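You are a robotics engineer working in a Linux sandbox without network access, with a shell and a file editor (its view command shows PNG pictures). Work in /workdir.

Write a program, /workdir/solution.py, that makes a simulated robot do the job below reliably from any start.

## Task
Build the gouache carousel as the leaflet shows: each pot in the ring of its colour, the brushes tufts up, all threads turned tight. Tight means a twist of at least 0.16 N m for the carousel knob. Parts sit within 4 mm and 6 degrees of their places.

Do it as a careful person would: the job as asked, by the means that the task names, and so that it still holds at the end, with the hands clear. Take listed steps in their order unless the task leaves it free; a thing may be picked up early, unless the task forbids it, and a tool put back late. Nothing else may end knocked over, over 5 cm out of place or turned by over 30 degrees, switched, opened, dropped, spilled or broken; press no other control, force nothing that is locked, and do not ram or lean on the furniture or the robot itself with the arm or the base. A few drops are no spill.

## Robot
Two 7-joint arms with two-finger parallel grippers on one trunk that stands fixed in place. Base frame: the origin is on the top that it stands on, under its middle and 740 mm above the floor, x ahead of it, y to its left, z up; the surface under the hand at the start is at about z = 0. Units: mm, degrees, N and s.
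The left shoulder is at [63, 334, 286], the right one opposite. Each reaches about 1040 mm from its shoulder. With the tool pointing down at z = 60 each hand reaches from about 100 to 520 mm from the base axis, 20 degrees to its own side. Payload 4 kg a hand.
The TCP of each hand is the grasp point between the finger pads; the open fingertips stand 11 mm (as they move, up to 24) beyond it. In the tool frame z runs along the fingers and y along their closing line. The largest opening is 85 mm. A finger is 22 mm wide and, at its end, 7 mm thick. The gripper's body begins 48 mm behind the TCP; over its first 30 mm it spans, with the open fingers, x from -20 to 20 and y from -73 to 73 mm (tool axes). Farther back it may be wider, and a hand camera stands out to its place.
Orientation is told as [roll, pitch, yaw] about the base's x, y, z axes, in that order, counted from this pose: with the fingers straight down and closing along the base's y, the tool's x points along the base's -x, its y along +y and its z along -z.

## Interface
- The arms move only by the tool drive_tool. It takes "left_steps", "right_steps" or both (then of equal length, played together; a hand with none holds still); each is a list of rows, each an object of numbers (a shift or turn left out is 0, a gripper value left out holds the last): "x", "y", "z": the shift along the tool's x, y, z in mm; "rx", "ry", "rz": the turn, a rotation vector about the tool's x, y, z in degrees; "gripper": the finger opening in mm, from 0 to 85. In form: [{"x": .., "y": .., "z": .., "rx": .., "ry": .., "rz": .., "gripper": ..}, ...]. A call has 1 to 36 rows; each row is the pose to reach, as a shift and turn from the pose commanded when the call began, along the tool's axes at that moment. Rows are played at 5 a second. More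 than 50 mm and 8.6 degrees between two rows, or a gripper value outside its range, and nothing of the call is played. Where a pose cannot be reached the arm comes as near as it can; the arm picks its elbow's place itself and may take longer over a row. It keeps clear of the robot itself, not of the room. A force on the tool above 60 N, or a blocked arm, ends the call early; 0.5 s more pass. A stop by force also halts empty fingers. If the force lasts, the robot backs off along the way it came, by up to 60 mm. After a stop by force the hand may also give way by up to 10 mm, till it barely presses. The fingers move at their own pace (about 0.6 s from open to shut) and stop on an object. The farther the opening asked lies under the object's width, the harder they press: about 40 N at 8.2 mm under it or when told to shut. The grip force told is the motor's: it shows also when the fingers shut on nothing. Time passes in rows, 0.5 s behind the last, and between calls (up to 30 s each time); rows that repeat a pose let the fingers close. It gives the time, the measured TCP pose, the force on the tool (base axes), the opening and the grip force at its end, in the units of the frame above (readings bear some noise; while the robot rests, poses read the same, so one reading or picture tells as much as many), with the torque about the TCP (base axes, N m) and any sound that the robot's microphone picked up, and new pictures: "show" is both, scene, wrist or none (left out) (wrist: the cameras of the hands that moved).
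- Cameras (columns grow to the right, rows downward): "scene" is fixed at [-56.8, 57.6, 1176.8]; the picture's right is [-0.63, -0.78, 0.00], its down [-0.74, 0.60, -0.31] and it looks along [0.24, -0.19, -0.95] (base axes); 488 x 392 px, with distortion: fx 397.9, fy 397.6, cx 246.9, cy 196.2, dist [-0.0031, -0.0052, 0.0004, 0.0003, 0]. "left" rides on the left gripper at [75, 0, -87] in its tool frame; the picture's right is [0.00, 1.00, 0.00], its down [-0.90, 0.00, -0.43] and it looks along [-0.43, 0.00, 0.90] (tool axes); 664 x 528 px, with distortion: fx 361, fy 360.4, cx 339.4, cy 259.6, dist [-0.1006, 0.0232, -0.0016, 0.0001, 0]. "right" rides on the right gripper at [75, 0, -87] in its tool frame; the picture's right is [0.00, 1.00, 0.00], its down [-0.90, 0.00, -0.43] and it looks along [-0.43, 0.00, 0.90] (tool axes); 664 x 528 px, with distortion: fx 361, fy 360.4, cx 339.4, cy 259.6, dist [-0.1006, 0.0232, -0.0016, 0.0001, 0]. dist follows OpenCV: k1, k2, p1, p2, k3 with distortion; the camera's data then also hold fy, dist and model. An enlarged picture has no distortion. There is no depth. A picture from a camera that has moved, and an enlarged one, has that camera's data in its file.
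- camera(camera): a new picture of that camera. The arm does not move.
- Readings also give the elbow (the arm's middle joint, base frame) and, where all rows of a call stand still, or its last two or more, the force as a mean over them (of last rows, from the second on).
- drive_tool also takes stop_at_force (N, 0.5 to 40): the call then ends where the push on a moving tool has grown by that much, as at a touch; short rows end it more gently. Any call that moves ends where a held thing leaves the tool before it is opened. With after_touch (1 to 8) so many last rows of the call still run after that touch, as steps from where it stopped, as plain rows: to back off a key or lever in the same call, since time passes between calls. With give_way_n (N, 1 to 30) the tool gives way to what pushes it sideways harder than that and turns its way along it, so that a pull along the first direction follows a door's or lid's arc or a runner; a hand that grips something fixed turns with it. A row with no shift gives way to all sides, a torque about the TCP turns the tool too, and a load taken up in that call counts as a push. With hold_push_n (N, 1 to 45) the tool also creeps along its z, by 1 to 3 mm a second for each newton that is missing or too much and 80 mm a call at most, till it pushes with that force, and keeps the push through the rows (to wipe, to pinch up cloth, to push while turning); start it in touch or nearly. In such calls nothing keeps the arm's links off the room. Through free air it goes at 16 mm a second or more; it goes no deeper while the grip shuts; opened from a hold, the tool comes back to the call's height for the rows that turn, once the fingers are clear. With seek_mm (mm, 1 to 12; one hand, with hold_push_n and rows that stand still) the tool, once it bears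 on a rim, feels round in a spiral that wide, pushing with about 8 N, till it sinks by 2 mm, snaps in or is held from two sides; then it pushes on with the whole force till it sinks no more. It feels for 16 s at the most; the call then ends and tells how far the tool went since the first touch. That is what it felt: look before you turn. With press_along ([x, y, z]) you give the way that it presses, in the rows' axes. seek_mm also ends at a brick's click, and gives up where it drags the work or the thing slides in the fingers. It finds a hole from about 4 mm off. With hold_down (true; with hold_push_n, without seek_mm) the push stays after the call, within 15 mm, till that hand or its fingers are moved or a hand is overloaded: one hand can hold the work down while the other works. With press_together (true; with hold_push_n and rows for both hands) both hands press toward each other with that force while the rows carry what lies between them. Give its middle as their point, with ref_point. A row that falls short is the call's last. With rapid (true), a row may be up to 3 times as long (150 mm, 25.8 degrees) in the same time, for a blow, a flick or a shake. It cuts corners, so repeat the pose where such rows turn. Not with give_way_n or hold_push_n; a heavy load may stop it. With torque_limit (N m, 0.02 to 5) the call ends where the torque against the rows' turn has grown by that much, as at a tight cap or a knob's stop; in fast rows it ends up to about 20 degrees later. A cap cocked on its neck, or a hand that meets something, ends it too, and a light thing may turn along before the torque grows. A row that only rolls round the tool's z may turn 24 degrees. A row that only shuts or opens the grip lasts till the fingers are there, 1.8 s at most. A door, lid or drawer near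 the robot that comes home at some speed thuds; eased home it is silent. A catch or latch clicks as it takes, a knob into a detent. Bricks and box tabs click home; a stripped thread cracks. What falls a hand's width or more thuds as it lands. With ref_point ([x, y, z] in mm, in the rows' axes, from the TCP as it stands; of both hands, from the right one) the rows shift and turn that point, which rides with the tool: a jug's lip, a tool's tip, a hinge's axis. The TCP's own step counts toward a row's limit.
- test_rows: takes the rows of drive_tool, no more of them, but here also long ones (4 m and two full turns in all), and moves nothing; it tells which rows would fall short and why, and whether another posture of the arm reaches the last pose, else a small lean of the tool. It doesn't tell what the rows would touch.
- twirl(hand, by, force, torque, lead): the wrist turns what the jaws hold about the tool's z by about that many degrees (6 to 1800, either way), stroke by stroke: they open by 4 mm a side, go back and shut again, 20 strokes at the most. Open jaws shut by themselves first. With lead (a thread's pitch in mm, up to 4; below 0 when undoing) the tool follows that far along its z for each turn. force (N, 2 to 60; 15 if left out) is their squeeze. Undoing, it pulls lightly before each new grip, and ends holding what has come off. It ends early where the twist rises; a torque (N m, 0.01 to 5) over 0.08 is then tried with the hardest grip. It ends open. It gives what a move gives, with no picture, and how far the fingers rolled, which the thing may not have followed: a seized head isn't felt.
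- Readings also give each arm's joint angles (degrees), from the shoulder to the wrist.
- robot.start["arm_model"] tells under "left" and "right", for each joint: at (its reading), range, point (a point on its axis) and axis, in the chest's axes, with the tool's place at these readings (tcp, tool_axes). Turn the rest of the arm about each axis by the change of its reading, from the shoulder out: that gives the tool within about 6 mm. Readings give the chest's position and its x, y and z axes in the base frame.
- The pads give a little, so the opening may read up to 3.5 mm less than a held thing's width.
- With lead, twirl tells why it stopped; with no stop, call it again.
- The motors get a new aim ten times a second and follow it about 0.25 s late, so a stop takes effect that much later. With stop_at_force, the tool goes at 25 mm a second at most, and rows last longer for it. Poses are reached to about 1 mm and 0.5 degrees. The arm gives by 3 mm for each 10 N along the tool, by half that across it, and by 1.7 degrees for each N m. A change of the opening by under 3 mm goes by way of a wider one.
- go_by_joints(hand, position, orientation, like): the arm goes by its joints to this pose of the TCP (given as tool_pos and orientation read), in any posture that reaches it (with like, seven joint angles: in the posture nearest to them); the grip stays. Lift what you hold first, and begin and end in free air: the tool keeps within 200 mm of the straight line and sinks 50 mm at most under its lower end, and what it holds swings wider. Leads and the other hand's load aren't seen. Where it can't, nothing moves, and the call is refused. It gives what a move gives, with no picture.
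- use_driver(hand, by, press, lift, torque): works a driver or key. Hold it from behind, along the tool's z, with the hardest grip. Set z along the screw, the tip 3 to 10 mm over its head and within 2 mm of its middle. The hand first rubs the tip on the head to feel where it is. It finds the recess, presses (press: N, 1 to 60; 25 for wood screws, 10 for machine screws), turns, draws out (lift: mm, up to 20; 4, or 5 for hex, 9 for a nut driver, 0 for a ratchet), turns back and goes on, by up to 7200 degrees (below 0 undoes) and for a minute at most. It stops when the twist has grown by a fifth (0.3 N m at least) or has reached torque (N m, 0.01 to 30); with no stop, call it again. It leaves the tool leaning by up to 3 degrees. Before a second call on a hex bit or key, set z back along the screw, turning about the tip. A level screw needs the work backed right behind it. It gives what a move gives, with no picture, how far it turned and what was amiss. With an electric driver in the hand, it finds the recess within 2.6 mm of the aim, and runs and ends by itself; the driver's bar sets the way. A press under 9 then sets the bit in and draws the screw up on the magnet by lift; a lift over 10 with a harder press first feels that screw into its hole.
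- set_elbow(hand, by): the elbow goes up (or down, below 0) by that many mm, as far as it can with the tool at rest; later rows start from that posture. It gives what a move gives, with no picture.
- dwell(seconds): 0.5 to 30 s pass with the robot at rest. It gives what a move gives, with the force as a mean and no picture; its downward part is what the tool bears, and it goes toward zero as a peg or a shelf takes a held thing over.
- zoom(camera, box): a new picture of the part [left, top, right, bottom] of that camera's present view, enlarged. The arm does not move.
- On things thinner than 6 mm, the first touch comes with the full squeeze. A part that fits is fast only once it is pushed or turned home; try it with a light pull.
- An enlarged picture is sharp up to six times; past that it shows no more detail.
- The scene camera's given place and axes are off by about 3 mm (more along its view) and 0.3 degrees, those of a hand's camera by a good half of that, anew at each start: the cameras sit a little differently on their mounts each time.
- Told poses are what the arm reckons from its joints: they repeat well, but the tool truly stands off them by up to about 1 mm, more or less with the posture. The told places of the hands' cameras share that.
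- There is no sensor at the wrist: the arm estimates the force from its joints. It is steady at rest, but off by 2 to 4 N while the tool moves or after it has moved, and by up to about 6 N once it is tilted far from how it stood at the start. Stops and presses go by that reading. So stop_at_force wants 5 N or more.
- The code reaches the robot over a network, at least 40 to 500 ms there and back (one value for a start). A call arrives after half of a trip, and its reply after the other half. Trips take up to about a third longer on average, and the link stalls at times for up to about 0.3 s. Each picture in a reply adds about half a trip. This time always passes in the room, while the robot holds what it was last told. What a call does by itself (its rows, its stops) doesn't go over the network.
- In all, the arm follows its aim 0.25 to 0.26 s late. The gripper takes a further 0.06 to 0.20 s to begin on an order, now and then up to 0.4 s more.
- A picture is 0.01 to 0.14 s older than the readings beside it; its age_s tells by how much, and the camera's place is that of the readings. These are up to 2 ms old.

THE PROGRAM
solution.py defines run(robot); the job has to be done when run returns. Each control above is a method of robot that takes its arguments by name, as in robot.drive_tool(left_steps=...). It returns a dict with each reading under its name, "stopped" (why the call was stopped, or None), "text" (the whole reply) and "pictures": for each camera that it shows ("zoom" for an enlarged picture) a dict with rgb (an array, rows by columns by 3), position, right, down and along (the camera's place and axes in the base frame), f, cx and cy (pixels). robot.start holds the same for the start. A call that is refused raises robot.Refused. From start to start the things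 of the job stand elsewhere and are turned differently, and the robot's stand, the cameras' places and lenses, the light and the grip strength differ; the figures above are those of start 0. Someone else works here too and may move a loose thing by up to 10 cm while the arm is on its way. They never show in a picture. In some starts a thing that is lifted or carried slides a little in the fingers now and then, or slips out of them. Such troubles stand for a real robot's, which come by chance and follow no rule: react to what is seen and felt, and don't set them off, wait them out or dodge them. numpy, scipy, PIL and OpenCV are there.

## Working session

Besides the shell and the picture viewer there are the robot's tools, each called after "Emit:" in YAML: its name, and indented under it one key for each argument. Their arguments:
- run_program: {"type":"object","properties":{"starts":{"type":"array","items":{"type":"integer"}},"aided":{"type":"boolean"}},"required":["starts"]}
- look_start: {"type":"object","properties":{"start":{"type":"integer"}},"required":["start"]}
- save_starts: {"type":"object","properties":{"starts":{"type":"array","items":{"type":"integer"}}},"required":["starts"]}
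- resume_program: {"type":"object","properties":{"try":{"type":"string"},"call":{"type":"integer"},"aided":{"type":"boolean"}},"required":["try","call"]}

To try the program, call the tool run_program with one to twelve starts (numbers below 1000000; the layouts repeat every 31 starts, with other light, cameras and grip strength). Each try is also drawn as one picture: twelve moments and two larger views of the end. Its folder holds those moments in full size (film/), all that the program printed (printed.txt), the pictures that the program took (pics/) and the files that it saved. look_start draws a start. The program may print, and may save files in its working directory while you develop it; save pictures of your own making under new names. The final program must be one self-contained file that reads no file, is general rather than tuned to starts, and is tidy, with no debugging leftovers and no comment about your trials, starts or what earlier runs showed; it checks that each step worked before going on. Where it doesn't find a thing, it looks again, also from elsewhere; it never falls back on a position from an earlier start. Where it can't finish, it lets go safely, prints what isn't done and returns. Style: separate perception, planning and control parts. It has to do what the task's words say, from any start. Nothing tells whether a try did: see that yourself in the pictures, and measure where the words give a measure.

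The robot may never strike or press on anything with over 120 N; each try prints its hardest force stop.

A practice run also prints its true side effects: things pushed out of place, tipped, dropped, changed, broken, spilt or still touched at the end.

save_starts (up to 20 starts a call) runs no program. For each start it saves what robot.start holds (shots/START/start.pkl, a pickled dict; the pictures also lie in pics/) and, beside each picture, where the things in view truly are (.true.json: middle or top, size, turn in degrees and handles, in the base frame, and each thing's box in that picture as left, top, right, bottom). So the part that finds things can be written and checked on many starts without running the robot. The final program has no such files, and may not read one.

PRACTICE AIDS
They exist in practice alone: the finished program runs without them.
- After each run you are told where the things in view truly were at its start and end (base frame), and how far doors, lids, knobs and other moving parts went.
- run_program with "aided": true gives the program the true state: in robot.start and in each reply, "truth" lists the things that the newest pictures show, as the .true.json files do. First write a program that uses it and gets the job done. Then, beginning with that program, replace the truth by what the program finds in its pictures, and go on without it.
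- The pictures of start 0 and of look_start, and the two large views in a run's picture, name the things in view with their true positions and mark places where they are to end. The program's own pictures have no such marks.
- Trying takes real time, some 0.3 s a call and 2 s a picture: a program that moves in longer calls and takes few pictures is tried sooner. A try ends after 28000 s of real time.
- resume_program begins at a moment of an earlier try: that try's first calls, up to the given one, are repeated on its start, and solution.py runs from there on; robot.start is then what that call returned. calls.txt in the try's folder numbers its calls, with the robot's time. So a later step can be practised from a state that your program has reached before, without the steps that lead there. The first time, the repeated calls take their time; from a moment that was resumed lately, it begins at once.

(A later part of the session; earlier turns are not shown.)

```bash
cd /workdir && cat src/5_job.py
```

```text
# =============================================================================
# The job
# =============================================================================


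class Scout:
    """Takes the pictures from which the room and the parts become known."""

    # Side, then bearing and reach from that shoulder, height, tilt, and whether a picture is taken.
    SURVEY = [("left", 5, 340, 350, -8, True), ("left", 5, 390, 370, 25, True),
              ("right", -50, 330, 350, -8, True), ("right", 0, 340, 350, -8, True), ("right", 0, 390, 370, 25, True),
              ("right", 40, 470, 370, 22, True), ("right", 55, 360, 350, -12, True), ("right", -20, 330, 350, 0, False),
              ("left", -50, 370, 350, -10, True), ("left", -35, 470, 370, 22, True)]
    SEARCH_VIEWS = 20

    def __init__(self, arms, world):
        self.arms, self.world, self.room = arms, world, arms.room
        self.first_views = []

    def survey(self):
        """Looks over the whole table from high up, and finds the furniture and the parts."""
        for hand in self.arms.hands:
            hand.move(hand.pose.raised(max(0.0, 350 - hand.pose.p[2])))
        aside = 2.0 * len(self.first_views)
        for side, bearing, reach, level, tilt, pictured in self.SURVEY:
            hand = getattr(self.arms, side)
            place = hand.arm.shoulder * [1, 1, 0] + reach * heading(bearing) + level * UP
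            with contextlib.suppress(NoWay):
                self.arms.travel(hand, Pose(place, tool_axes(bearing + aside, tilt)))
                if pictured:
                    self.first_views.append(self.arms.look(hand))
        room = self.room
        room.far_wall, room.left_wall, room.leaflet = find_furniture(self.first_views)
        corner = np.array([room.far_wall, room.left_wall])
        self.world.table = np.array([corner - [TABLE_DEPTH, TABLE_LENGTH], corner])
        for view in self.first_views:
            view.cover(room.leaflet_balls())
        self.world.update(self.first_views)
        return True

    def glance(self, target, distance, shun=()):
        """A view of the target, with all that it shows brought up to date."""
        view = self.arms.look_at(target, distance, shun)
        if self.world.wheel.seat is not None and self.world.rings_shown(view) > 4:
            with contextlib.suppress(Trouble):
                self.world.track(view)
        self.world.update([view], target)
        return view

    def search(self, thing):
        """Looks at the places where a thing may be, likeliest first, until it is found."""
        world = self.world
        if thing.pose is not None:
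            return
        places = Sheet(*world.table, 25.0).points + 20 * UP
        chance = np.where(self.room.leaflet_distance(places) > 0, 1.0, 0.0)
        hunches = []
        if thing.lost:
            chance *= 0.01 + np.exp(-np.linalg.norm((places - thing.last_seen)[..., :2], axis=-1) / 80)
            hunches = [thing.at(world.seat_pose(seat)).middle for seat in world.free_seats(thing)] + [thing.last_seen * [1, 1, 0] + 30 * UP]
            hunches = [place for place in hunches if np.hypot(*(place - thing.last_seen)[:2]) < 120]
        else:
            for view in self.first_views:
                chance *= 1 - 0.97 * view.covers(places)
        eyes, examined = [], []
        for _ in range(self.SEARCH_VIEWS):
            target = places[np.unravel_index(cv2.GaussianBlur(chance, (0, 0), 1.5).argmax(), chance.shape)]
            try:
                view = self.glance(target, 320.0, eyes)
            except NoWay:
                chance *= np.where(np.linalg.norm(places - target, axis=-1) < 90, 0.05, 1.0)
                continue
            for place in [*Clues(view, world, thing).suspects(thing)[:2], *hunches]:
                if thing.pose is None and sum(np.linalg.norm(place - old) < 30 for old in examined) < 2:
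                    examined.append(place)
                    self.examine(thing, place)
            if thing.pose is not None:
                return
            hunches = []
            eyes.append(view.pose.p)
            chance *= 1 - 0.8 * view.covers(places)
        raise Impasse(f"the {thing.name} was not found")

    def examine(self, thing, place):
        """Looks at a place from several sides until it is clear whether and how the thing lies there."""
        clues = []
        for doubt in (np.inf, np.inf, 0.1, 0.06, 0.0):
            try:
                view = self.glance(place, 170.0 + max(thing.radius, 0.5 * thing.height), [clue.view.pose.p for clue in clues])
            except NoWay:
                return
            if thing.pose is not None:
                return
            clues.append(Clues(view, self.world, thing))
            pose, merit, lead = self.world.recognise(clues, thing, place)
            if merit < 0.5:
                return
            if merit > 0.7 and lead > doubt:
                return self.world.accept(clues, thing, pose)
            place = thing.at(pose).middle

    def inspect(self):
        """Looks the carousel over; a part that cannot be seen in its seat is lost."""
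        views = []
        for thing in self.world.parts:
            if thing.seat in SEATS and not self.sees_seated(thing, views):
                print(f"The {thing.name} does not show in its seat")
                thing.lose()

    def sees_seated(self, thing, views):
        """Whether one of the views, or else one of two more that are added to them, shows the thing in its seat."""
        if any(self.world.looks_seated(view, thing) for view in views):
            return True
        eyes = [thing.middle + 100 * UP] if thing.kind == "brush" else []
        for _ in range(2):
            views.append(self.glance(thing.middle, 240.0, eyes))
            if self.world.looks_seated(views[-1], thing):
                return True
            eyes.append(views[-1].pose.p)
        return False

    def calibrate(self, hand):
        """Finds how the camera sits on the hand, from views of the base at two heights and two turns."""
        base = self.world.base
        self.search(base)
        views = []
        for pose in self.arms.paths.calibration_poses(hand, base.pose.p):
            self.arms.travel(hand, pose)
            views.append(self.arms.look(hand))
        guess = base.at(base.pose)
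        support = fit(views, guess, [6, 6, 0, 0, 0, 0], others=self.world.known(but=base),
                      reaches=(6, 4, 2.5, 1.2, 0.8, 0.6), mount_spread=[1.5, 1.5, 3, 0.25, 0.25, 0.25])
        if support < 0.4:
            base.lose()
            raise Trouble("the base was not seen clearly")
        base.pose, hand.mount = guess.pose, views[0].tool.inverse() @ views[0].pose
        self.world.update(views, base.pose.p)
        return True


class Builder:
    """Builds the carousel in the leaflet's order."""

    ATTEMPTS, BUMPS = 10, 3

    def __init__(self, robot):
        self.world = world = World()
        self.arms = Arms(robot, world)
        self.room = self.arms.room
        self.scout = Scout(self.arms, world)
        self.transfers = Transfers(self.room, self.arms.paths)
        self.steps = [[world.bearing], [world.wheel], [world.knob], world.cups, *([pot] for pot in world.pots), world.brushes]
        self.tight = False
        self.missing = set()

    def build(self):
        world = self.world
        self.persist(self.scout.survey)
        for hand in self.arms.hands:
            self.persist(self.scout.calibrate, hand)
        for step in self.steps[:3]:
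            self.persist(self.install, step)
        self.persist(self.tighten)
        for _ in range(3):
            self.fill_wheel()
            self.persist(self.inspect)
            if not self.undone():
                return

    def fill_wheel(self):
        """Works on the first step that is not done, again and again; one that will not work is left out."""
        steps = self.steps[3:]
        for _ in range(2 * len(self.world.parts)):
            step = next((step for step in steps if any(thing.seat is None for thing in step)), None)
            if step is None:
                return
            try:
                self.persist(self.install, step)
            except Trouble as trouble:
                if self.arms.bumps >= self.BUMPS:
                    raise
                print(f"Going on without the {step[0].name}: {trouble}")
                steps.remove(step)

    def persist(self, step, *arguments):
        """Tries a step until it tells that it is done."""
        troubled = False
        for _ in range(self.ATTEMPTS):
            try:
                if troubled or any(hand.load for hand in self.arms.hands):
                    self.recover()
                if step(*arguments):
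                    return
                troubled = False
            except Impasse:
                raise
            except Trouble as trouble:
                print(f"Trouble: {trouble}")
                troubled = True
            if self.arms.bumps >= self.BUMPS:
                raise Impasse("the arms keep running into things")
        raise Trouble("a step failed again and again")

    def recover(self):
        """Gets both hands empty and up."""
        for hand in self.arms.hands:
            self.arms.lift(hand)
            if hand.load is not None:
                self.put_down(hand)
                if self.world.bearing.seat is not None:
                    self.world.track(self.arms.look_at(self.world.base.middle, 330.0))

    def put_down(self, hand):
        """Puts the held thing on a free place of the table."""
        thing = hand.load[0]
        rests = self.transfers.resting_poses(thing, thing.last_seen)
        for drop, rest in itertools.product((0.0, 7.0, 15.0), rests):
            with contextlib.suppress(NoWay):
                self.place(hand, rest.raised(drop), None, hand.pose)
                thing.pose = rest
                return
        raise NoWay(f"there is no place to put the {thing.name} down")

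    def inspect(self):
        self.scout.inspect()
        return True

    def find_all(self, needed):
        """Searches for every part whose place is unknown, since the hands must not run into one."""
        for thing in [self.world.base, *needed, *self.world.parts]:
            if thing in needed or thing not in self.missing:
                try:
                    self.scout.search(thing)
                except Impasse:
                    self.missing.add(thing)
        if all(thing.pose is None for thing in needed):
            raise Impasse(f"the {needed[0].name} was not found")

    def install(self, things):
        """Brings one of the things into a seat, or a step nearer to that; tells whether one is in."""
        loose = [thing for thing in things if thing.seat is None]
        if not loose:
            return True
        for second_look in (False, True):
            self.find_all(loose)
            if any(thing.seat is not None for thing in loose):
                return True
            try:
                transfer = self.transfers.choose([thing for thing in loose if thing.pose is not None])
                break
            except NoWay as trouble:
                if second_look:
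                    raise Impasse(trouble) from trouble
                for thing in loose:
                    thing.lose()
        print(f"The {transfer.hand.side} hand takes the {transfer.thing.name} to: {transfer.seat or 'a free place'}")
        self.transfers.failed.append(transfer)
        if transfer.seat == "on the bearing":
            self.sight_spindle(transfer)
        self.pick(transfer)
        self.place(transfer.hand, transfer.goal, transfer.seat, transfer.place)
        self.transfers.failed.clear()
        return transfer.seat is not None

    def sight_spindle(self, transfer):
        """Finds the spindle with the hand that is to bring the wheel, since the wheel will hide it."""
        self.arms.travel(transfer.hand, transfer.place.raised(Transfers.hover_rise(transfer.thing, transfer.seat)))
        self.world.track(self.arms.look(transfer.hand))

    def pick(self, transfer):
        hand, thing, pick = transfer.hand, transfer.thing, transfer.pick
        high, near = Transfers.LOOK_RISE, Transfers.NEAR_RISE
        hand.set_opening(transfer.opening)
        self.arms.travel(hand, backed(pick, high), then=[pick])
        for rise in (high, near):
            if rise == near:
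                hand.move(backed(pick, near))
            before = thing.pose
            self.world.refine(self.arms.look(hand), thing, whole=rise == high)
            pick = self.transfers.follow(transfer, pick, before)
        try:
            if hand.feel(pick) > 2.5:
                raise Trouble(f"the fingers met something on their way to the {thing.name}")
            hand.take(thing, self.transfers.width(thing))
        finally:
            thing.lose()
        if hand.feel(backed(pick, 20.0), force=Hand.PUSH) > 3:
            hand.abandon()
            raise Trouble(f"the {thing.name} is caught on something")
        hand.move(backed(pick, high))

    def measure_hold(self, hand, view):
        """Measures how the held thing sits in the fingers; tells whether it was seen clearly."""
        thing, hold = hand.load
        hold, sure = fit_in_hand(view, thing, hold)
        hand.load = (thing, hold)
        return sure

    def place(self, hand, goal, seat, tool):
        """Sets the held thing down at the goal, with the tool turned about as given.

        If it meets a rim, further tries step aside along the one way in which the camera judges poorly."""
        thing = hand.load[0]
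        hover, mouth = Transfers.hover_rise(thing, seat), self.transfers.mouth(thing, seat)
        tool, release = self.transfers.placement(hand, goal, seat, tool)
        self.arms.travel(hand, tool.raised(hover), then=self.transfers.working_poses(tool, seat))
        for sidestep in (0, 0, 3.5, -3.5, 7, -7):
            for rise in (mouth + 12, mouth + 3):
                view = self.arms.look(hand)
                if not self.measure_hold(hand, view) and seat is not None:
                    raise Trouble(f"the {thing.name} was not seen clearly in the hand")
                if seat is not None:
                    if thing.kind != "wheel":
                        self.world.track(view, [hand.carried])
                    goal = self.transfers.goal(thing, seat)
                tool, release = self.transfers.placement(hand, goal, seat, tool)
                tool = tool.shifted(sidestep * np.cross(tool.R[:, 1], UP))
                if hand.feel(tool.raised(rise), force=Hand.NUDGE) > 3:
                    raise Trouble(f"the {thing.name} met something on the way to its place")
            short = hand.feel(tool, step=2.0)
            if seat in SPINDLE_SEATS and 1 < short < mouth - 2:
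                short = hand.feel(tool, step=2.0, force=Hand.PUSH)
            if short < (10 if seat == "on the thread" else 2.5) or seat is None:
                break
            print(f"Trouble: the {thing.name} stopped {short:.1f} mm short of its place")
            hand.move(tool.raised(mouth + 15), step=10.0)
        else:
            raise Trouble(f"the {thing.name} does not go into its place")
        if seat == "on the thread":
            return self.screw(hand, tool)
        hand.let_go(release)
        thing.seat = seat
        if thing.kind != "wheel":
            thing.pose = goal
        self.world.reseat()
        hand.move(hand.pose.shifted(-45 * hand.pose.axis) if seat in TUBES else hand.pose.raised(hover), step=15.0)
        if short >= 2.5 or seat is not None and not self.confirm(hand, thing):
            thing.lose()
            raise Trouble(f"the {thing.name} does not stand as it should")

    def confirm(self, hand, thing):
        """Whether the hand's camera, or else a further look, shows the thing in its seat."""
        view = self.arms.look(hand)
        with contextlib.suppress(Trouble):
            self.world.track(view)
        return self.scout.sees_seated(thing, [view])

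    def screw(self, hand, tool):
        """Turns the knob between the fingers down; the tool pose is that for the knob fully down."""
        knob = self.world.knob
        hand.load, knob.seat = None, "on the thread"
        self.world.reseat()
        twist = 0.0
        for _ in range(6):
            resisted = hand.twirl(1800.0)
            if hand.opening < KNOB_RADIUS:
                knob.lose()
                raise Slipped("the knob has left the spindle")
            hand.move(tool)
            twist = hand.twist() if resisted else 0.0
            if twist > 1.5 * TIGHT_TWIST:
                break
        hand.move(tool.raised(Transfers.hover_rise(knob, knob.seat)))
        self.tight = twist > 1.5 * TIGHT_TWIST and self.confirm(hand, knob)
        print(f"The knob resists with {twist:.2f} N m and is {'' if self.tight else 'not yet '}down tight")

    def tighten(self):
        """Unless the knob is down tight, backs it off by a turn, as for a crossed thread, and turns it down anew."""
        knob = self.world.knob
        if self.tight:
            return True
        if knob.seat is None:
            return self.install([knob]) and self.tight
        transfer = self.transfers.plan(knob, knob.pose, knob.seat)
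        if transfer is None:
            raise NoWay("no hand gets at the knob")
        hand, tool = transfer.hand, transfer.place
        hand.set_opening(self.transfers.width(knob) + 18)
        self.arms.travel(hand, tool.raised(Transfers.hover_rise(knob, knob.seat)), then=self.transfers.working_poses(tool, knob.seat))
        if not self.world.knob_on_spindle(self.arms.look(hand)):
            knob.lose()
            raise Trouble("the knob is not on the spindle")
        hand.feel(tool)
        hand.twirl(-360.0)
        self.screw(hand, tool)
        return self.tight

    def undone(self):
        """What is still to do, in words."""
        world = self.world
        left = [f"the {thing.name} is not in its place" for thing in world.parts if thing.seat is None and thing is not world.base]
        return left + ["the knob is not tight"] * (not self.tight)

    def finish(self):
        """Leaves the hands empty and clear of the work, and tells how it stands."""
        for hand in self.arms.hands:
            with contextlib.suppress(Trouble):
                self.persist(lambda: self.recover() or True)
            with contextlib.suppress(Trouble):
                if hand.load is not None:
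                    hand.feel(hand.pose.raised(-hand.carried.lowest))
                    hand.let_go(hand.opening + 10)
                    self.arms.lift(hand)
                if self.world.base.pose is not None:
                    self.arms.park(hand, self.world.base.pose.p)
        print("Not done: " + "; ".join(self.undone()) if self.undone() else "The carousel is built.")


def run(robot):
    builder = Builder(robot)
    try:
        builder.build()
    except Trouble as trouble:
        print(f"Giving up: {trouble}")
    finally:
        builder.finish()
```

```bash
cd /workdir && cat src/4_control.py; cat dev/load.py dev/v.py dev/f.sh dev/log.py dev/chaos_end.py dev/build.py
```

```text
# =============================================================================
# Control
# =============================================================================

REST_AXES = np.diag([-1.0, 1.0, -1.0])


def axes_of(orientation):
    """The tool's axes for an orientation as the robot tells it."""
    roll, pitch, yaw = orientation
    return turn(UP, yaw) @ turn(Y, pitch) @ turn(X, roll) @ REST_AXES


def orientation_of(axes):
    """Roll, pitch and yaw for the tool's axes."""
    yaw = azimuth(-axes[:, 0])
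    rest = turn(UP, -yaw) @ axes @ REST_AXES.T
    roll, pitch = np.degrees(np.arctan2([-rest[1, 2], -rest[2, 0]], [rest[1, 1], rest[0, 0]]))
    return [float(roll), float(pitch), float(yaw)]


class Hand:
    """One arm with its gripper and camera: its newest readings and its moves."""

    TOUCH, NUDGE, PUSH, TWIST_ASKED = 6.0, 12.0, 20.0, 0.3

    def __init__(self, robot, side):
        self.robot, self.side = robot, side
        self.arm = Kinematics(robot.start, side)
        self.mount = CAMERA_MOUNT
        self.load = None
        self.grip = 0.0
        self.bumps = 0
        self.partner = None
        self.read(robot.start)

    def read(self, reply):
        self.pose = Pose(reply[f"{self.side}_tool_pos"], axes_of(reply[f"{self.side}_orientation"]))
        self.joints = np.array(reply[f"{self.side}_joint angles"], float)
        self.opening = float(np.clip(reply[f"{self.side}_grip_width"], 0, FULL_OPENING))
        self.squeezing = reply[f"{self.side}_grip_force"] > 5
        self.force = np.array(reply[f"{self.side}_force"], float)
        self.torque = np.array(reply[f"{self.side}_ft_torque"], float)

    @property
    def carried(self):
        """The held thing where it is now."""
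        thing, hold = self.load
        return thing.at(self.pose @ hold)

    def call(self, control, **arguments):
        try:
            reply = getattr(self.robot, control)(**arguments)
        except self.robot.Refused as refusal:
            raise NoWay(f"{control} was refused: {refusal}") from refusal
        before = self.pose.p
        self.read(reply)
        self.partner.read(reply)
        if self.load is not None and self.opening < self.grip - 3:
            thing, back = self.load[0], before - self.pose.p
            thing.last_seen, self.load = self.carried.middle + unit(back) * min(np.linalg.norm(back) / 2, 80), None
            raise Slipped(f"the {thing.name} slipped out of the fingers")
        return reply

    def drive(self, rows, **options):
        return self.call("drive_tool", **{f"{self.side}_steps": rows}, **options)

    def rows_to(self, pose, step):
        shift = self.pose.R.T @ (pose.p - self.pose.p)
        twist = Rotation.from_matrix(self.pose.R.T @ pose.R).as_rotvec(degrees=True)
        count = max(1, math.ceil(max(np.linalg.norm(shift) / step, np.linalg.norm(twist) / 7)))
        rows = [dict(zip(("x", "y", "z", "rx", "ry", "rz"), (np.r_[shift, twist] * share).tolist()))
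                for share in np.linspace(0, 1, min(count, 34) + 1)[1:]]
        return rows + rows[-1:]

    def move(self, pose, step=25.0):
        """Moves the tool straight through free air."""
        self.check_free(self.drive(self.rows_to(pose, step)))
        if np.linalg.norm(self.pose.p - pose.p) > 4:
            raise Trouble(f"the {self.side} hand stopped short")

    def check_free(self, reply):
        """If a move that was meant to be free was stopped, lets go of the load, so as not to drag anything by it."""
        if reply["stopped"]:
            self.bumps += 1
            self.abandon()
            raise Trouble(f"the {self.side} arm ran into something: {reply['stopped']}")

    def feel(self, pose, step=5.0, force=TOUCH):
        """Moves the tool straight and slowly till it touches something; gives how far short it stopped."""
        way = unit(pose.p - self.pose.p)
        self.drive(self.rows_to(pose, step), stop_at_force=force)
        return (pose.p - self.pose.p) @ way

    def hop(self, joints, pose=None):
        """One straight joint move to the posture, whose tool pose may be given exactly; if refused, in pieces."""
        pose = pose or self.arm.forward(joints)[0]
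        try:
            reply = self.call("go_by_joints", hand=self.side, position=pose.p.tolist(),
                              orientation=orientation_of(pose.R), like=joints.tolist())
        except NoWay:
            for posture in np.linspace(self.joints, joints, 2 + int(np.abs(joints - self.joints).max() / 20))[1:-1]:
                self.move(self.arm.forward(posture)[0])
            return self.move(pose)
        self.check_free(reply)

    def set_opening(self, opening):
        if abs(opening - self.opening) > 1:
            self.drive([{"gripper": float(np.clip(opening, 0, FULL_OPENING))}] * 2)

    def take(self, thing, width):
        """Shuts the fingers on a thing of this width, which the hand then holds."""
        self.drive([{"gripper": max(width - 10.0, 0.0)}] * 3)
        if not width - 5 < self.opening < width + 2.5:
            raise Trouble(f"the fingers shut to {self.opening:.0f} mm on the {thing.name}")
        self.load, self.grip = (thing, Transfers.expected_hold(thing, self.pose)), self.opening

    def let_go(self, opening):
        thing = self.load[0]
        thing.pose, self.load = self.carried.pose, None
        self.set_opening(opening)

    def abandon(self):
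        """Lets go of the load, if there is one; where that ends up is then unknown."""
        if self.load is not None:
            thing = self.load[0]
            self.let_go(self.opening + 10)
            thing.lose()

    def twirl(self, by):
        """Turns the knob between the fingers on its thread; tells whether its twist ended that."""
        axes, wrist = self.pose.R, self.joints[6]
        reply = self.call("twirl", hand=self.side, by=by, force=20.0, torque=self.TWIST_ASKED,
                          lead=math.copysign(THREAD_PITCH, by))
        self.call("dwell", seconds=3.0)
        self.unwind(axes, wrist)
        return "twist" in (reply["stopped"] or "")

    def unwind(self, axes, wrist):
        """Rolls the tool back to the axes that it had with its last joint at this angle, the way that it came."""
        wound = (self.joints[6] - wrist) * (self.arm.forward(self.joints)[2][6] @ self.pose.axis)
        roll = azimuth(axes.T @ self.pose.R[:, 0])
        roll += 360 * round((wound - roll) / 360)
        for share in np.linspace(1, 0, 2 + int(abs(roll) / 120))[1:]:
            self.move(Pose(self.pose.p, axes @ turn(UP, share * roll)))

    def twist(self):
        """Turns the knob between the fingers a little further, till it resists well; gives its twist (N m)."""
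        opening, rest = self.opening, self.torque
        self.drive([{"gripper": 0.0}] * 3)
        for _ in range(8):
            self.drive([{"rz": 1.2}] * 3)
            twist = (rest - self.torque) @ self.pose.axis
            if twist > self.TWIST_ASKED:
                break
        self.set_opening(opening)
        return twist

    def picture(self):
        return self.drive([{"z": 0.0}], show="wrist")["pictures"][self.side]


class Arms:
    """Takes the hands through the room, each arm keeping out of the other's way."""

    def __init__(self, robot, world):
        self.left, self.right = self.hands = [Hand(robot, side) for side in ("left", "right")]
        self.left.partner, self.right.partner = self.right, self.left
        self.room = Room(self.hands, world)
        self.paths = Paths(self.room)

    @property
    def bumps(self):
        """How often an arm has run into something."""
        return sum(hand.bumps for hand in self.hands)

    def make_way(self, hand, postures):
        """Moves the other arm aside if it is near any of these postures of the hand's arm."""
        other = hand.partner
        for margin in (60.0, 30.0, Room.ARM_GAP):
            rests = self.paths.rests(other, postures, margin)
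            if rests is None:
                return
            for rest in rests:
                try:
                    route = self.paths.route(other, rest)
                except NoWay:
                    continue
                for posture in route:
                    other.hop(posture)
                return
        raise NoWay(f"the {other.side} arm cannot make way")

    def travel(self, hand, pose, then=()):
        """Takes the tool to the pose, with room to go on to the further poses."""
        goal, spare = hand.arm.inverse(pose)
        if spare < 0:
            raise NoWay(f"the {hand.side} arm does not reach there")
        route = self.paths.route(hand, goal, alone=True)
        self.make_way(hand, [hand.joints, *route, *(hand.arm.inverse(further)[0] for further in then)])
        for posture in route[:-1]:
            hand.hop(posture)
        hand.hop(goal, pose)

    def lift(self, hand):
        """Takes a hand straight up from among the parts, the higher the farther its load may have slid.

        It lets go of whatever it pinches without knowing, and of a load that is caught."""
        if hand.load is None and hand.squeezing:
            hand.set_opening(hand.opening + 10)
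        for _ in range(3 if hand.load is None else 5):
            centres, radii = self.room.body(hand, hand.joints, hand.opening, hand.load)
            gap = (np.minimum(self.room.part_distance(centres), centres[:, 2]) - radii).min()
            if gap > 20 + (0 if hand.load is None else hand.load[0].height / 4):
                return
            if hand.feel(backed(hand.pose, 35.0), force=Hand.PUSH) > 10:
                hand.abandon()

    def park(self, hand, shun):
        """Takes a hand high up and away from a place."""
        for posture in self.paths.high_postures(hand)[:40]:
            if np.hypot(*(hand.arm.forward(posture)[0].p - shun)[:2]) > 240:
                with contextlib.suppress(NoWay):
                    for via in self.paths.route(hand, posture):
                        hand.hop(via)
                    return

    def look(self, hand):
        picture = hand.picture()
        return View(picture, hand.pose, hand.mount, self.room.blockers(hand))

    def look_at(self, target, distance, shun=()):
        """A view of the target by whichever empty hand gets it best."""
        for hand in self.hands:
            if hand.load is None and self.room.clearance(hand, hand.joints[None], FULL_OPENING)[0] > 5:
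                hand.set_opening(FULL_OPENING)
        options = [option for hand in self.hands if hand.load is None
                   for option in self.paths.viewpoints(hand, target, distance, shun=shun)[:5]]
        for _, hand, pose in sorted(options, key=lambda option: option[0]):
            try:
                self.travel(hand, pose)
            except NoWay:
                continue
            return self.look(hand)
        raise NoWay("no camera gets a view of that place")
import glob,pickle,sys,time
for f in sorted(glob.glob('/workdir/src/[0-9]_*.py')): exec(compile(open(f).read(),f,'exec'))
exec(open('/workdir/dev/fake.py').read())
np.set_printoptions(precision=2,suppress=True,linewidth=170)
SURVEYS=sorted(glob.glob('/workdir/runs/009_*/survey.pkl')+glob.glob('/workdir/runs/010_*/survey.pkl'),key=lambda f:int(f.split('start')[1].split('/')[0]))
def cap2balls(caps):
    out=[]
    for c in caps:
        a,b,r=np.array(c[:3]),np.array(c[3:6]),c[6]
        out+=[(*p,r) for p in np.linspace(a,b,2+int(2*np.linalg.norm(b-a)/r))]
    return np.array(out)
def survey(f):
    d=pickle.load(open(f,'rb')); r=Fake(d['start']); L,R=Hand(r,'left'),Hand(r,'right'); L.partner,R.partner=R,L; room=Room([L,R],World()); views=[]; truth={}
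    for s in d['shots']:
        L.joints,R.joints=s['q']; h=L if s['side']=='left' else R; P=Pose(*s['pose'])
        h.pose=P
        v=View(s['pic'],P,CAMERA_MOUNT,room.blockers(h)); v.side=s['side']; views.append(v)
        for t in s['truth']:
            n=t['name'].replace('small ','').replace(' gouache pot','')
            truth[(n,tuple(t['centre']))]=t
    return views,[(n,np.array(c),t) for (n,c),t in truth.items()],room
def save(name,ims,cols=None,scale=1):
    ims=[np.clip(i,0,255).astype(np.uint8) for i in ims]; ims=[np.dstack([i]*3) if i.ndim==2 else i for i in ims]
    if scale!=1: ims=[cv2.resize(i,None,fx=scale,fy=scale,interpolation=cv2.INTER_AREA if scale<1 else cv2.INTER_CUBIC) for i in ims]
    cols=cols or len(ims); H=max(i.shape[0] for i in ims);W=max(i.shape[1] for i in ims)
    S=np.zeros((H*((len(ims)+cols-1)//cols),W*cols,3),np.uint8)
    for k,i in enumerate(ims): S[k//cols*H:k//cols*H+i.shape[0],k%cols*W:k%cols*W+i.shape[1]]=i
    cv2.imwrite(f'/workdir/view/{name}.png',S[...,::-1])
def ld(n):
    p=pickle.load(open(f'/workdir/runs/{n}.pkl','rb')); c=Pose(p['position'],Rotation.from_matrix(np.column_stack([p['right'],p['down'],p['along']])).as_matrix())
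    return View(p,c@CAMERA_MOUNT.inverse(),CAMERA_MOUNT,np.zeros((0,4)))
def mk(kind,p,R=None,name=None):
    return Thing(kind,name or kind,paint=name,pose=Pose(p,R))
def overlay(v,things,others=(),sc=2,crop=None,found=False):
    im=cv2.resize(v.rgb*(150/np.percentile(v.rgb,80)),None,fx=sc,fy=sc,interpolation=cv2.INTER_CUBIC).clip(0,255).astype(np.uint8); allp=[]
    for t in things:
        P,r,o,c=match_edges(v,t,others,1.0); uv=(v.project(P)+.5)*sc-.5; allp.append(uv)
        for q,oo,cc in zip(uv,o,c): cv2.circle(im,tuple((q*16).round().astype(int)),int(16*0.9),(0,255,255) if abs(oo)<1 and cc>.4 else (255,0,255),-1,cv2.LINE_AA,4)
    a=np.vstack(allp)
    if crop and len(a):
        lo=np.maximum(a.min(0)-crop,0).astype(int); hi=(a.max(0)+crop).astype(int); im=im[lo[1]:hi[1],lo[0]:hi[0]]
    return im
def layout(n):
    d=pickle.load(open('/workdir/dev/layouts.pkl','rb'))[n]; r=Fake(n); L,R=Hand(r,'left'),Hand(r,'right'); L.partner,R.partner=R,L
    W=World(); room=Room([L,R],W); room.far_wall,room.left_wall,room.leaflet=d['far'],d['left'],d['leaf']; W.table=np.array([[d['far']-TABLE_DEPTH,d['left']-TABLE_LENGTH],[d['far'],d['left']]])
    for t,p in zip(W.things,d['poses']): t.pose=p and Pose(*p)
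    for h in (L,R): h.joints=np.array([0,10,0,88,0,90,0.]); h.pose=h.arm.forward(h.joints)[0]
    P=Paths(room); return W,room,P,Transfers(room,P),L,R
def rdir(run): return sorted(glob.glob(f'/workdir/runs/{run}*'),key=len)[0]
def lk(run,n):
    """restores the state at a logged look: view, world, arms, hand, truth"""
    d=pickle.load(open(f'{rdir(run)}/look{n:04d}.pkl','rb')); P=lambda p: p and Pose(*p)
    W=World(); A=Arms(Fake(d['arm']),W); W.table=d['table']; A.room.far_wall,A.room.left_wall,A.room.leaflet=d['room']
    for t,(p,s,l) in zip(W.things,d['things']): t.pose,t.seat,t.last_seen=P(p),s,l
    for h,(q,p,o,m,ld_) in zip(A.hands,d['hands']): h.joints,h.pose,h.opening,h.mount,h.load=q,P(p),o,P(m),ld_ and (W.things[ld_[0]],P(ld_[1]))
    pic={**d['pic'],'rgb':cv2.imdecode(d['pic']['rgb'],1)}
    v=View(pic,P(d['tool']),P(d['mount']),d['blockers'].astype(float)); v.raw=pic['rgb']
    return v,W,A,getattr(A,d['side']),d['truth']
def looks(run): return sorted(int(f[-8:-4]) for f in glob.glob(f'{rdir(run)}/look*.pkl'))
rv=lambda R: Rotation.from_matrix(R).as_rotvec(degrees=True)
exec(open('/workdir/dev/load.py').read())
# v.py cols scale run:n ... (overlay of known things; suffix r = raw)
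ims=[]
for a in sys.argv[3:]:
    run,ns=a.split(':')
    for n in ns.split(','):
        raw=n.endswith('r'); k=int(n.rstrip('r')); k=min(x for x in looks(run) if x>=k); v,W,A,h,tr=lk(run,k); sc=float(sys.argv[2])
        T=[t for t in W.known()+([h.carried] if h.load else []) if t.kind in CIRCLES]
        im=cv2.resize(v.raw,None,fx=sc,fy=sc,interpolation=cv2.INTER_AREA if sc<1 else cv2.INTER_CUBIC) if raw else overlay(v,T,T,sc)
        cv2.putText(im,f'{run[4:]} {k}',(4,14),0,.5,(255,255,0),1); ims.append(im)
save('x',ims,int(sys.argv[1]))
#!/bin/bash
python3 /workdir/dev/ev.py $1 $2 $3 "${4:-##|recognise|refine|lose|choose|REFUSED|fit_in|seated|stopped}" | sed -e 's/ e\[[^]]*\]\[[^]]*\]//' -e "s/{[^}]*}//" -e 's/stop_at_force=6.0//' -e 's/stopped in row.*/STOP/' | grep -v "TEXT [lr]" | cut -c1-${5:-160}
# ---- dev logging ----
import pickle,time,traceback
np.set_printoptions(precision=2,suppress=True,linewidth=170)
_LOG=open('log.txt','w',buffering=1); _S={'n':0,'t':0,'truth':None,'cpu':time.process_time()}
_print=print
def dbg(*a): _print(f"[{_S['n']} {_S['t']:.0f}s]",*a,file=_LOG)
def print(*a):
    dbg('##',*a)
    if not str(a[0]).startswith(('   ','The ')) and _S.get('last')!=(_S['n'],a): _print(f"[{_S['n']}]",*a)
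    _S['last']=(_S['n'],a)
class _Robot:
    def __init__(s,r): s._r=r; s.start=r.start; s.Refused=r.Refused
    def __getattr__(s,name):
        f=getattr(s._r,name)
        def g(**k):
            cpu=time.process_time()-_S['cpu']; _S['n']+=1
            try: r=f(**k)
            except s.Refused as e: dbg(name,'REFUSED',e,k if name!='drive_tool' else '',_S.get('q')); _print(_S['n'],'REFUSED'); raise
            _S['cpu']=time.process_time(); _S['t']=r.get('t',_S['t'])
            _S['q']=(r.get('left_joint angles'),r.get('right_joint angles'))
            if r.get('truth'): _S['truth']=r['truth']
            side=k.get('hand') or ('left' if 'left_steps' in k else 'right')
            a={x:(f"{len(v)}x"+str({i:round(j,1) for i,j in v[-1].items() if abs(j)>0.05}) if x.endswith('steps') else v) for x,v in k.items() if x not in('position','orientation','like','hand')}
            err=''
            if f'{side}_tool_pos' in r:
                M=Pose(r[f'{side}_tool_pos'],Rotation.from_euler('xyz',r[f'{side}_orientation'],degrees=True).as_matrix()@REST_AXES); C=_S.get(side)
                if name=='go_by_joints': C=Pose(k['position'],Rotation.from_euler('xyz',k['orientation'],degrees=True).as_matrix()@REST_AXES)
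                elif name=='drive_tool' and C and not r['stopped'] and 'hold_push_n' not in k:
                    w=k[f'{side}_steps'][-1]; C=C@Pose([w.get(c,0) for c in 'xyz'],Rotation.from_rotvec([w.get('r'+c,0) for c in 'xyz'],degrees=True).as_matrix())
                else: C=M
                _S[side]=C; err=f"e{(M.p-C.p).round(1)}{_rv(M.R@C.R.T).round(1)}"
            if f'{side}_tool_pos' in r: dbg(name[:5],side[0],*[f"{x}={v}" if not x.endswith('steps') else v for x,v in a.items()],'->',r[f'{side}_tool_pos'],err,'F',r[f'{side}_force'],'Tz',r[f'{side}_ft_torque'][2],'w',r[f'{side}_grip_width'],r[f'{side}_grip_force'],r['stopped'] or '',f'cpu{cpu:.1f}' if cpu>1 else '',{x:v for x,v in r.items() if 'sound' in x or 'heard' in x} or '')
            if r.get('stopped') or name=='twirl' or 'seek_mm' in k: dbg('TEXT',' | '.join(l for l in r['text'].split('\n') if not l.startswith(('left_','right_','chest','t:'))))
            return r
        return g
_look=Arms.look
def _look2(s,hand):
    pic=hand.picture(); B=s.room.blockers(hand); W=s.room.world
    pp=lambda P: P and (P.p,P.R)
    pickle.dump(dict(pic={**pic,'rgb':cv2.imencode('.png',np.asarray(pic['rgb']))[1]},side=hand.side,tool=pp(hand.pose),mount=pp(hand.mount),blockers=B.astype(np.float32),
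        things=[(pp(t.pose),t.seat,t.last_seen) for t in W.things],table=W.table,room=(s.room.far_wall,s.room.left_wall,s.room.leaflet),
        hands=[(h.joints,pp(h.pose),h.opening,pp(h.mount),h.load and (W.things.index(h.load[0]),pp(h.load[1]))) for h in s.hands],truth=_S['truth'],arm={k:v for k,v in hand.robot.start.items() if k not in('pictures','truth')}),open(f"look{_S['n']:04d}.pkl",'wb'))
    return View(pic,hand.pose,hand.mount,B)
Arms.look=_look2
def _wrap(obj,name,fmt):
    f=getattr(obj,name) if not isinstance(obj,dict) else obj[name]
    def g(*a,**k):
        r=f(*a,**k)
        try: dbg('  ',name,fmt(r,*a,**k))
        except Exception as e: dbg('fmt',name,repr(e))
        return r
    if isinstance(obj,dict): obj[name]=g
    else: setattr(obj,name,g)
_rv=lambda R: Rotation.from_matrix(R).as_rotvec(degrees=True)
_wrap(globals(),'fit_in_hand',lambda r,v,t,h,*a,**k: f"sure {r[1]} d {r[0].p-h.p} rot {_rv(r[0].R@h.R.T)} hold {r[0].p}")
_wrap(World,'track',lambda r,W,v,*a: f"base {W.base.pose.p} "+(f"wheel yaw {azimuth(W.wheel.pose.R[:,0]):.2f} axis {np.degrees(W.wheel.pose.axis[:2])}" if W.wheel.seat else ''))
_wrap(World,'refine',lambda r,W,v,t,**k: f"{t.pose.p} truth {[x['centre'] for x in _S['truth'] or [] if np.linalg.norm(x['centre']-t.middle)<20]} mid {t.middle}")
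_wrap(Scout,'calibrate',lambda r,s,h: f"{h.side} {(CAMERA_MOUNT.inverse()@h.mount).p} {_rv((CAMERA_MOUNT.inverse()@h.mount).R)} base {s.world.base.pose.p}")
_wrap(Transfers,'choose',lambda r,*a: f"cost {r.cost:.0f} lean {angle_between(r.pick.axis,-UP):.0f}/{angle_between(r.place.axis,-UP):.0f} opening {r.opening}")
_wrap(World,'recognise',lambda r,W,c,t,p: f"{t.name} n{len(c)} at {p} -> mid {t.at(r[0]).middle} axis {r[0].axis} merit {r[1]:.2f} lead {r[2]:.2f} truth {[(x['name'],x['centre']) for x in _S['truth'] or [] if np.linalg.norm(x['centre']-t.at(r[0]).middle)<20]}")
def _seated(r,W,view,thing):
    guess=thing.at(thing.pose); pl=3. if thing.kind=='brush' else 1.; sup=fit([view], guess, [0.7*pl, 0.7*pl, 3, pl, pl, 0], others=W.known(but=thing), reaches=(2+pl,1+pl, 2, 1.2, 0.8))
    return f"{thing.name} {r} sup {sup:.2f} d {guess.pose.p-thing.pose.p}"
_wrap(World,'looks_seated',_seated)
_wrap(Hand,'twist',lambda r,h: f"{r:.3f}")
_lose=Thing.lose
def _lose2(t):
    if t.pose is not None: dbg('   lose',t.name,t.middle,traceback.extract_stack()[-2].name)
    _lose(t)
Thing.lose=_lose2
_run=run
def run(robot):
    try: _run(_Robot(robot))
    except Exception: dbg(traceback.format_exc()); _print(traceback.format_exc()[-900:])
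    _print('calls',_S['n'],'t',_S['t'],'cpu',round(time.process_time()))
# ---- dev: practice drops (opens the gripper mid-carry) ----
import zlib
_C={'rng':None,'drops':0,'armed':None}
_P=dict(pot=0.06,cup=0.15,brush=0.8,knob=0.3,bearing=0.3,wheel=0.3); _MAX=6
_travel=Arms.travel
def _travel2(s,hand,pose,then=()):
    if _C['rng'] is None: _C['rng']=np.random.default_rng(zlib.crc32(repr([h.robot.start[h.side+'_tool_pos'] for h in s.hands]).encode())+_SALT)
    rng=_C['rng']
    if hand.load is not None and _C['drops']<_MAX and not getattr(hand.load[0],'dropped',0) and rng.random()<_P[hand.load[0].kind] and s.room.world.base.pose is not None and np.hypot(*(pose.p-s.room.world.base.pose.p)[:2])<135:
        goal=hand.arm.inverse(pose)[0]; route=s.paths.route(hand,goal,alone=True); s.make_way(hand,[hand.joints,*route])
        Q=[hand.joints,*route]; u=len(Q)-1-rng.uniform(0.001,0.06); k=int(u)
        for q in Q[1:k+1]: hand.hop(q)
        hand.hop(Q[k]+(u-k)*(Q[k+1]-Q[k])); _C['drops']+=1; hand.load[0].dropped=1
        print(f"DROP {hand.load[0].name} at {hand.carried.middle.round()}")
        w=Transfers.width(hand.load[0]); r=hand.robot
        r.drive_tool(**{hand.side+'_steps':[{'gripper':min(w+6,85.)}]*3}); r.drive_tool(**{hand.side+'_steps':[{'gripper':max(w-10,0.)}]*3})
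        hand.hop(Q[k]+min(u-k+0.25,1)*(Q[k+1]-Q[k]))
    return _travel(s,hand,pose,then)
Arms.travel=_travel2
_SALT=7
import sys,glob
parts=[open(f).read() for f in sorted(glob.glob('/workdir/src/[0-9]_*.py'))]
extra=[open(f).read() for f in sys.argv[1:]]
open('/workdir/solution.py','w').write('\n\n'.join(parts+extra))
```

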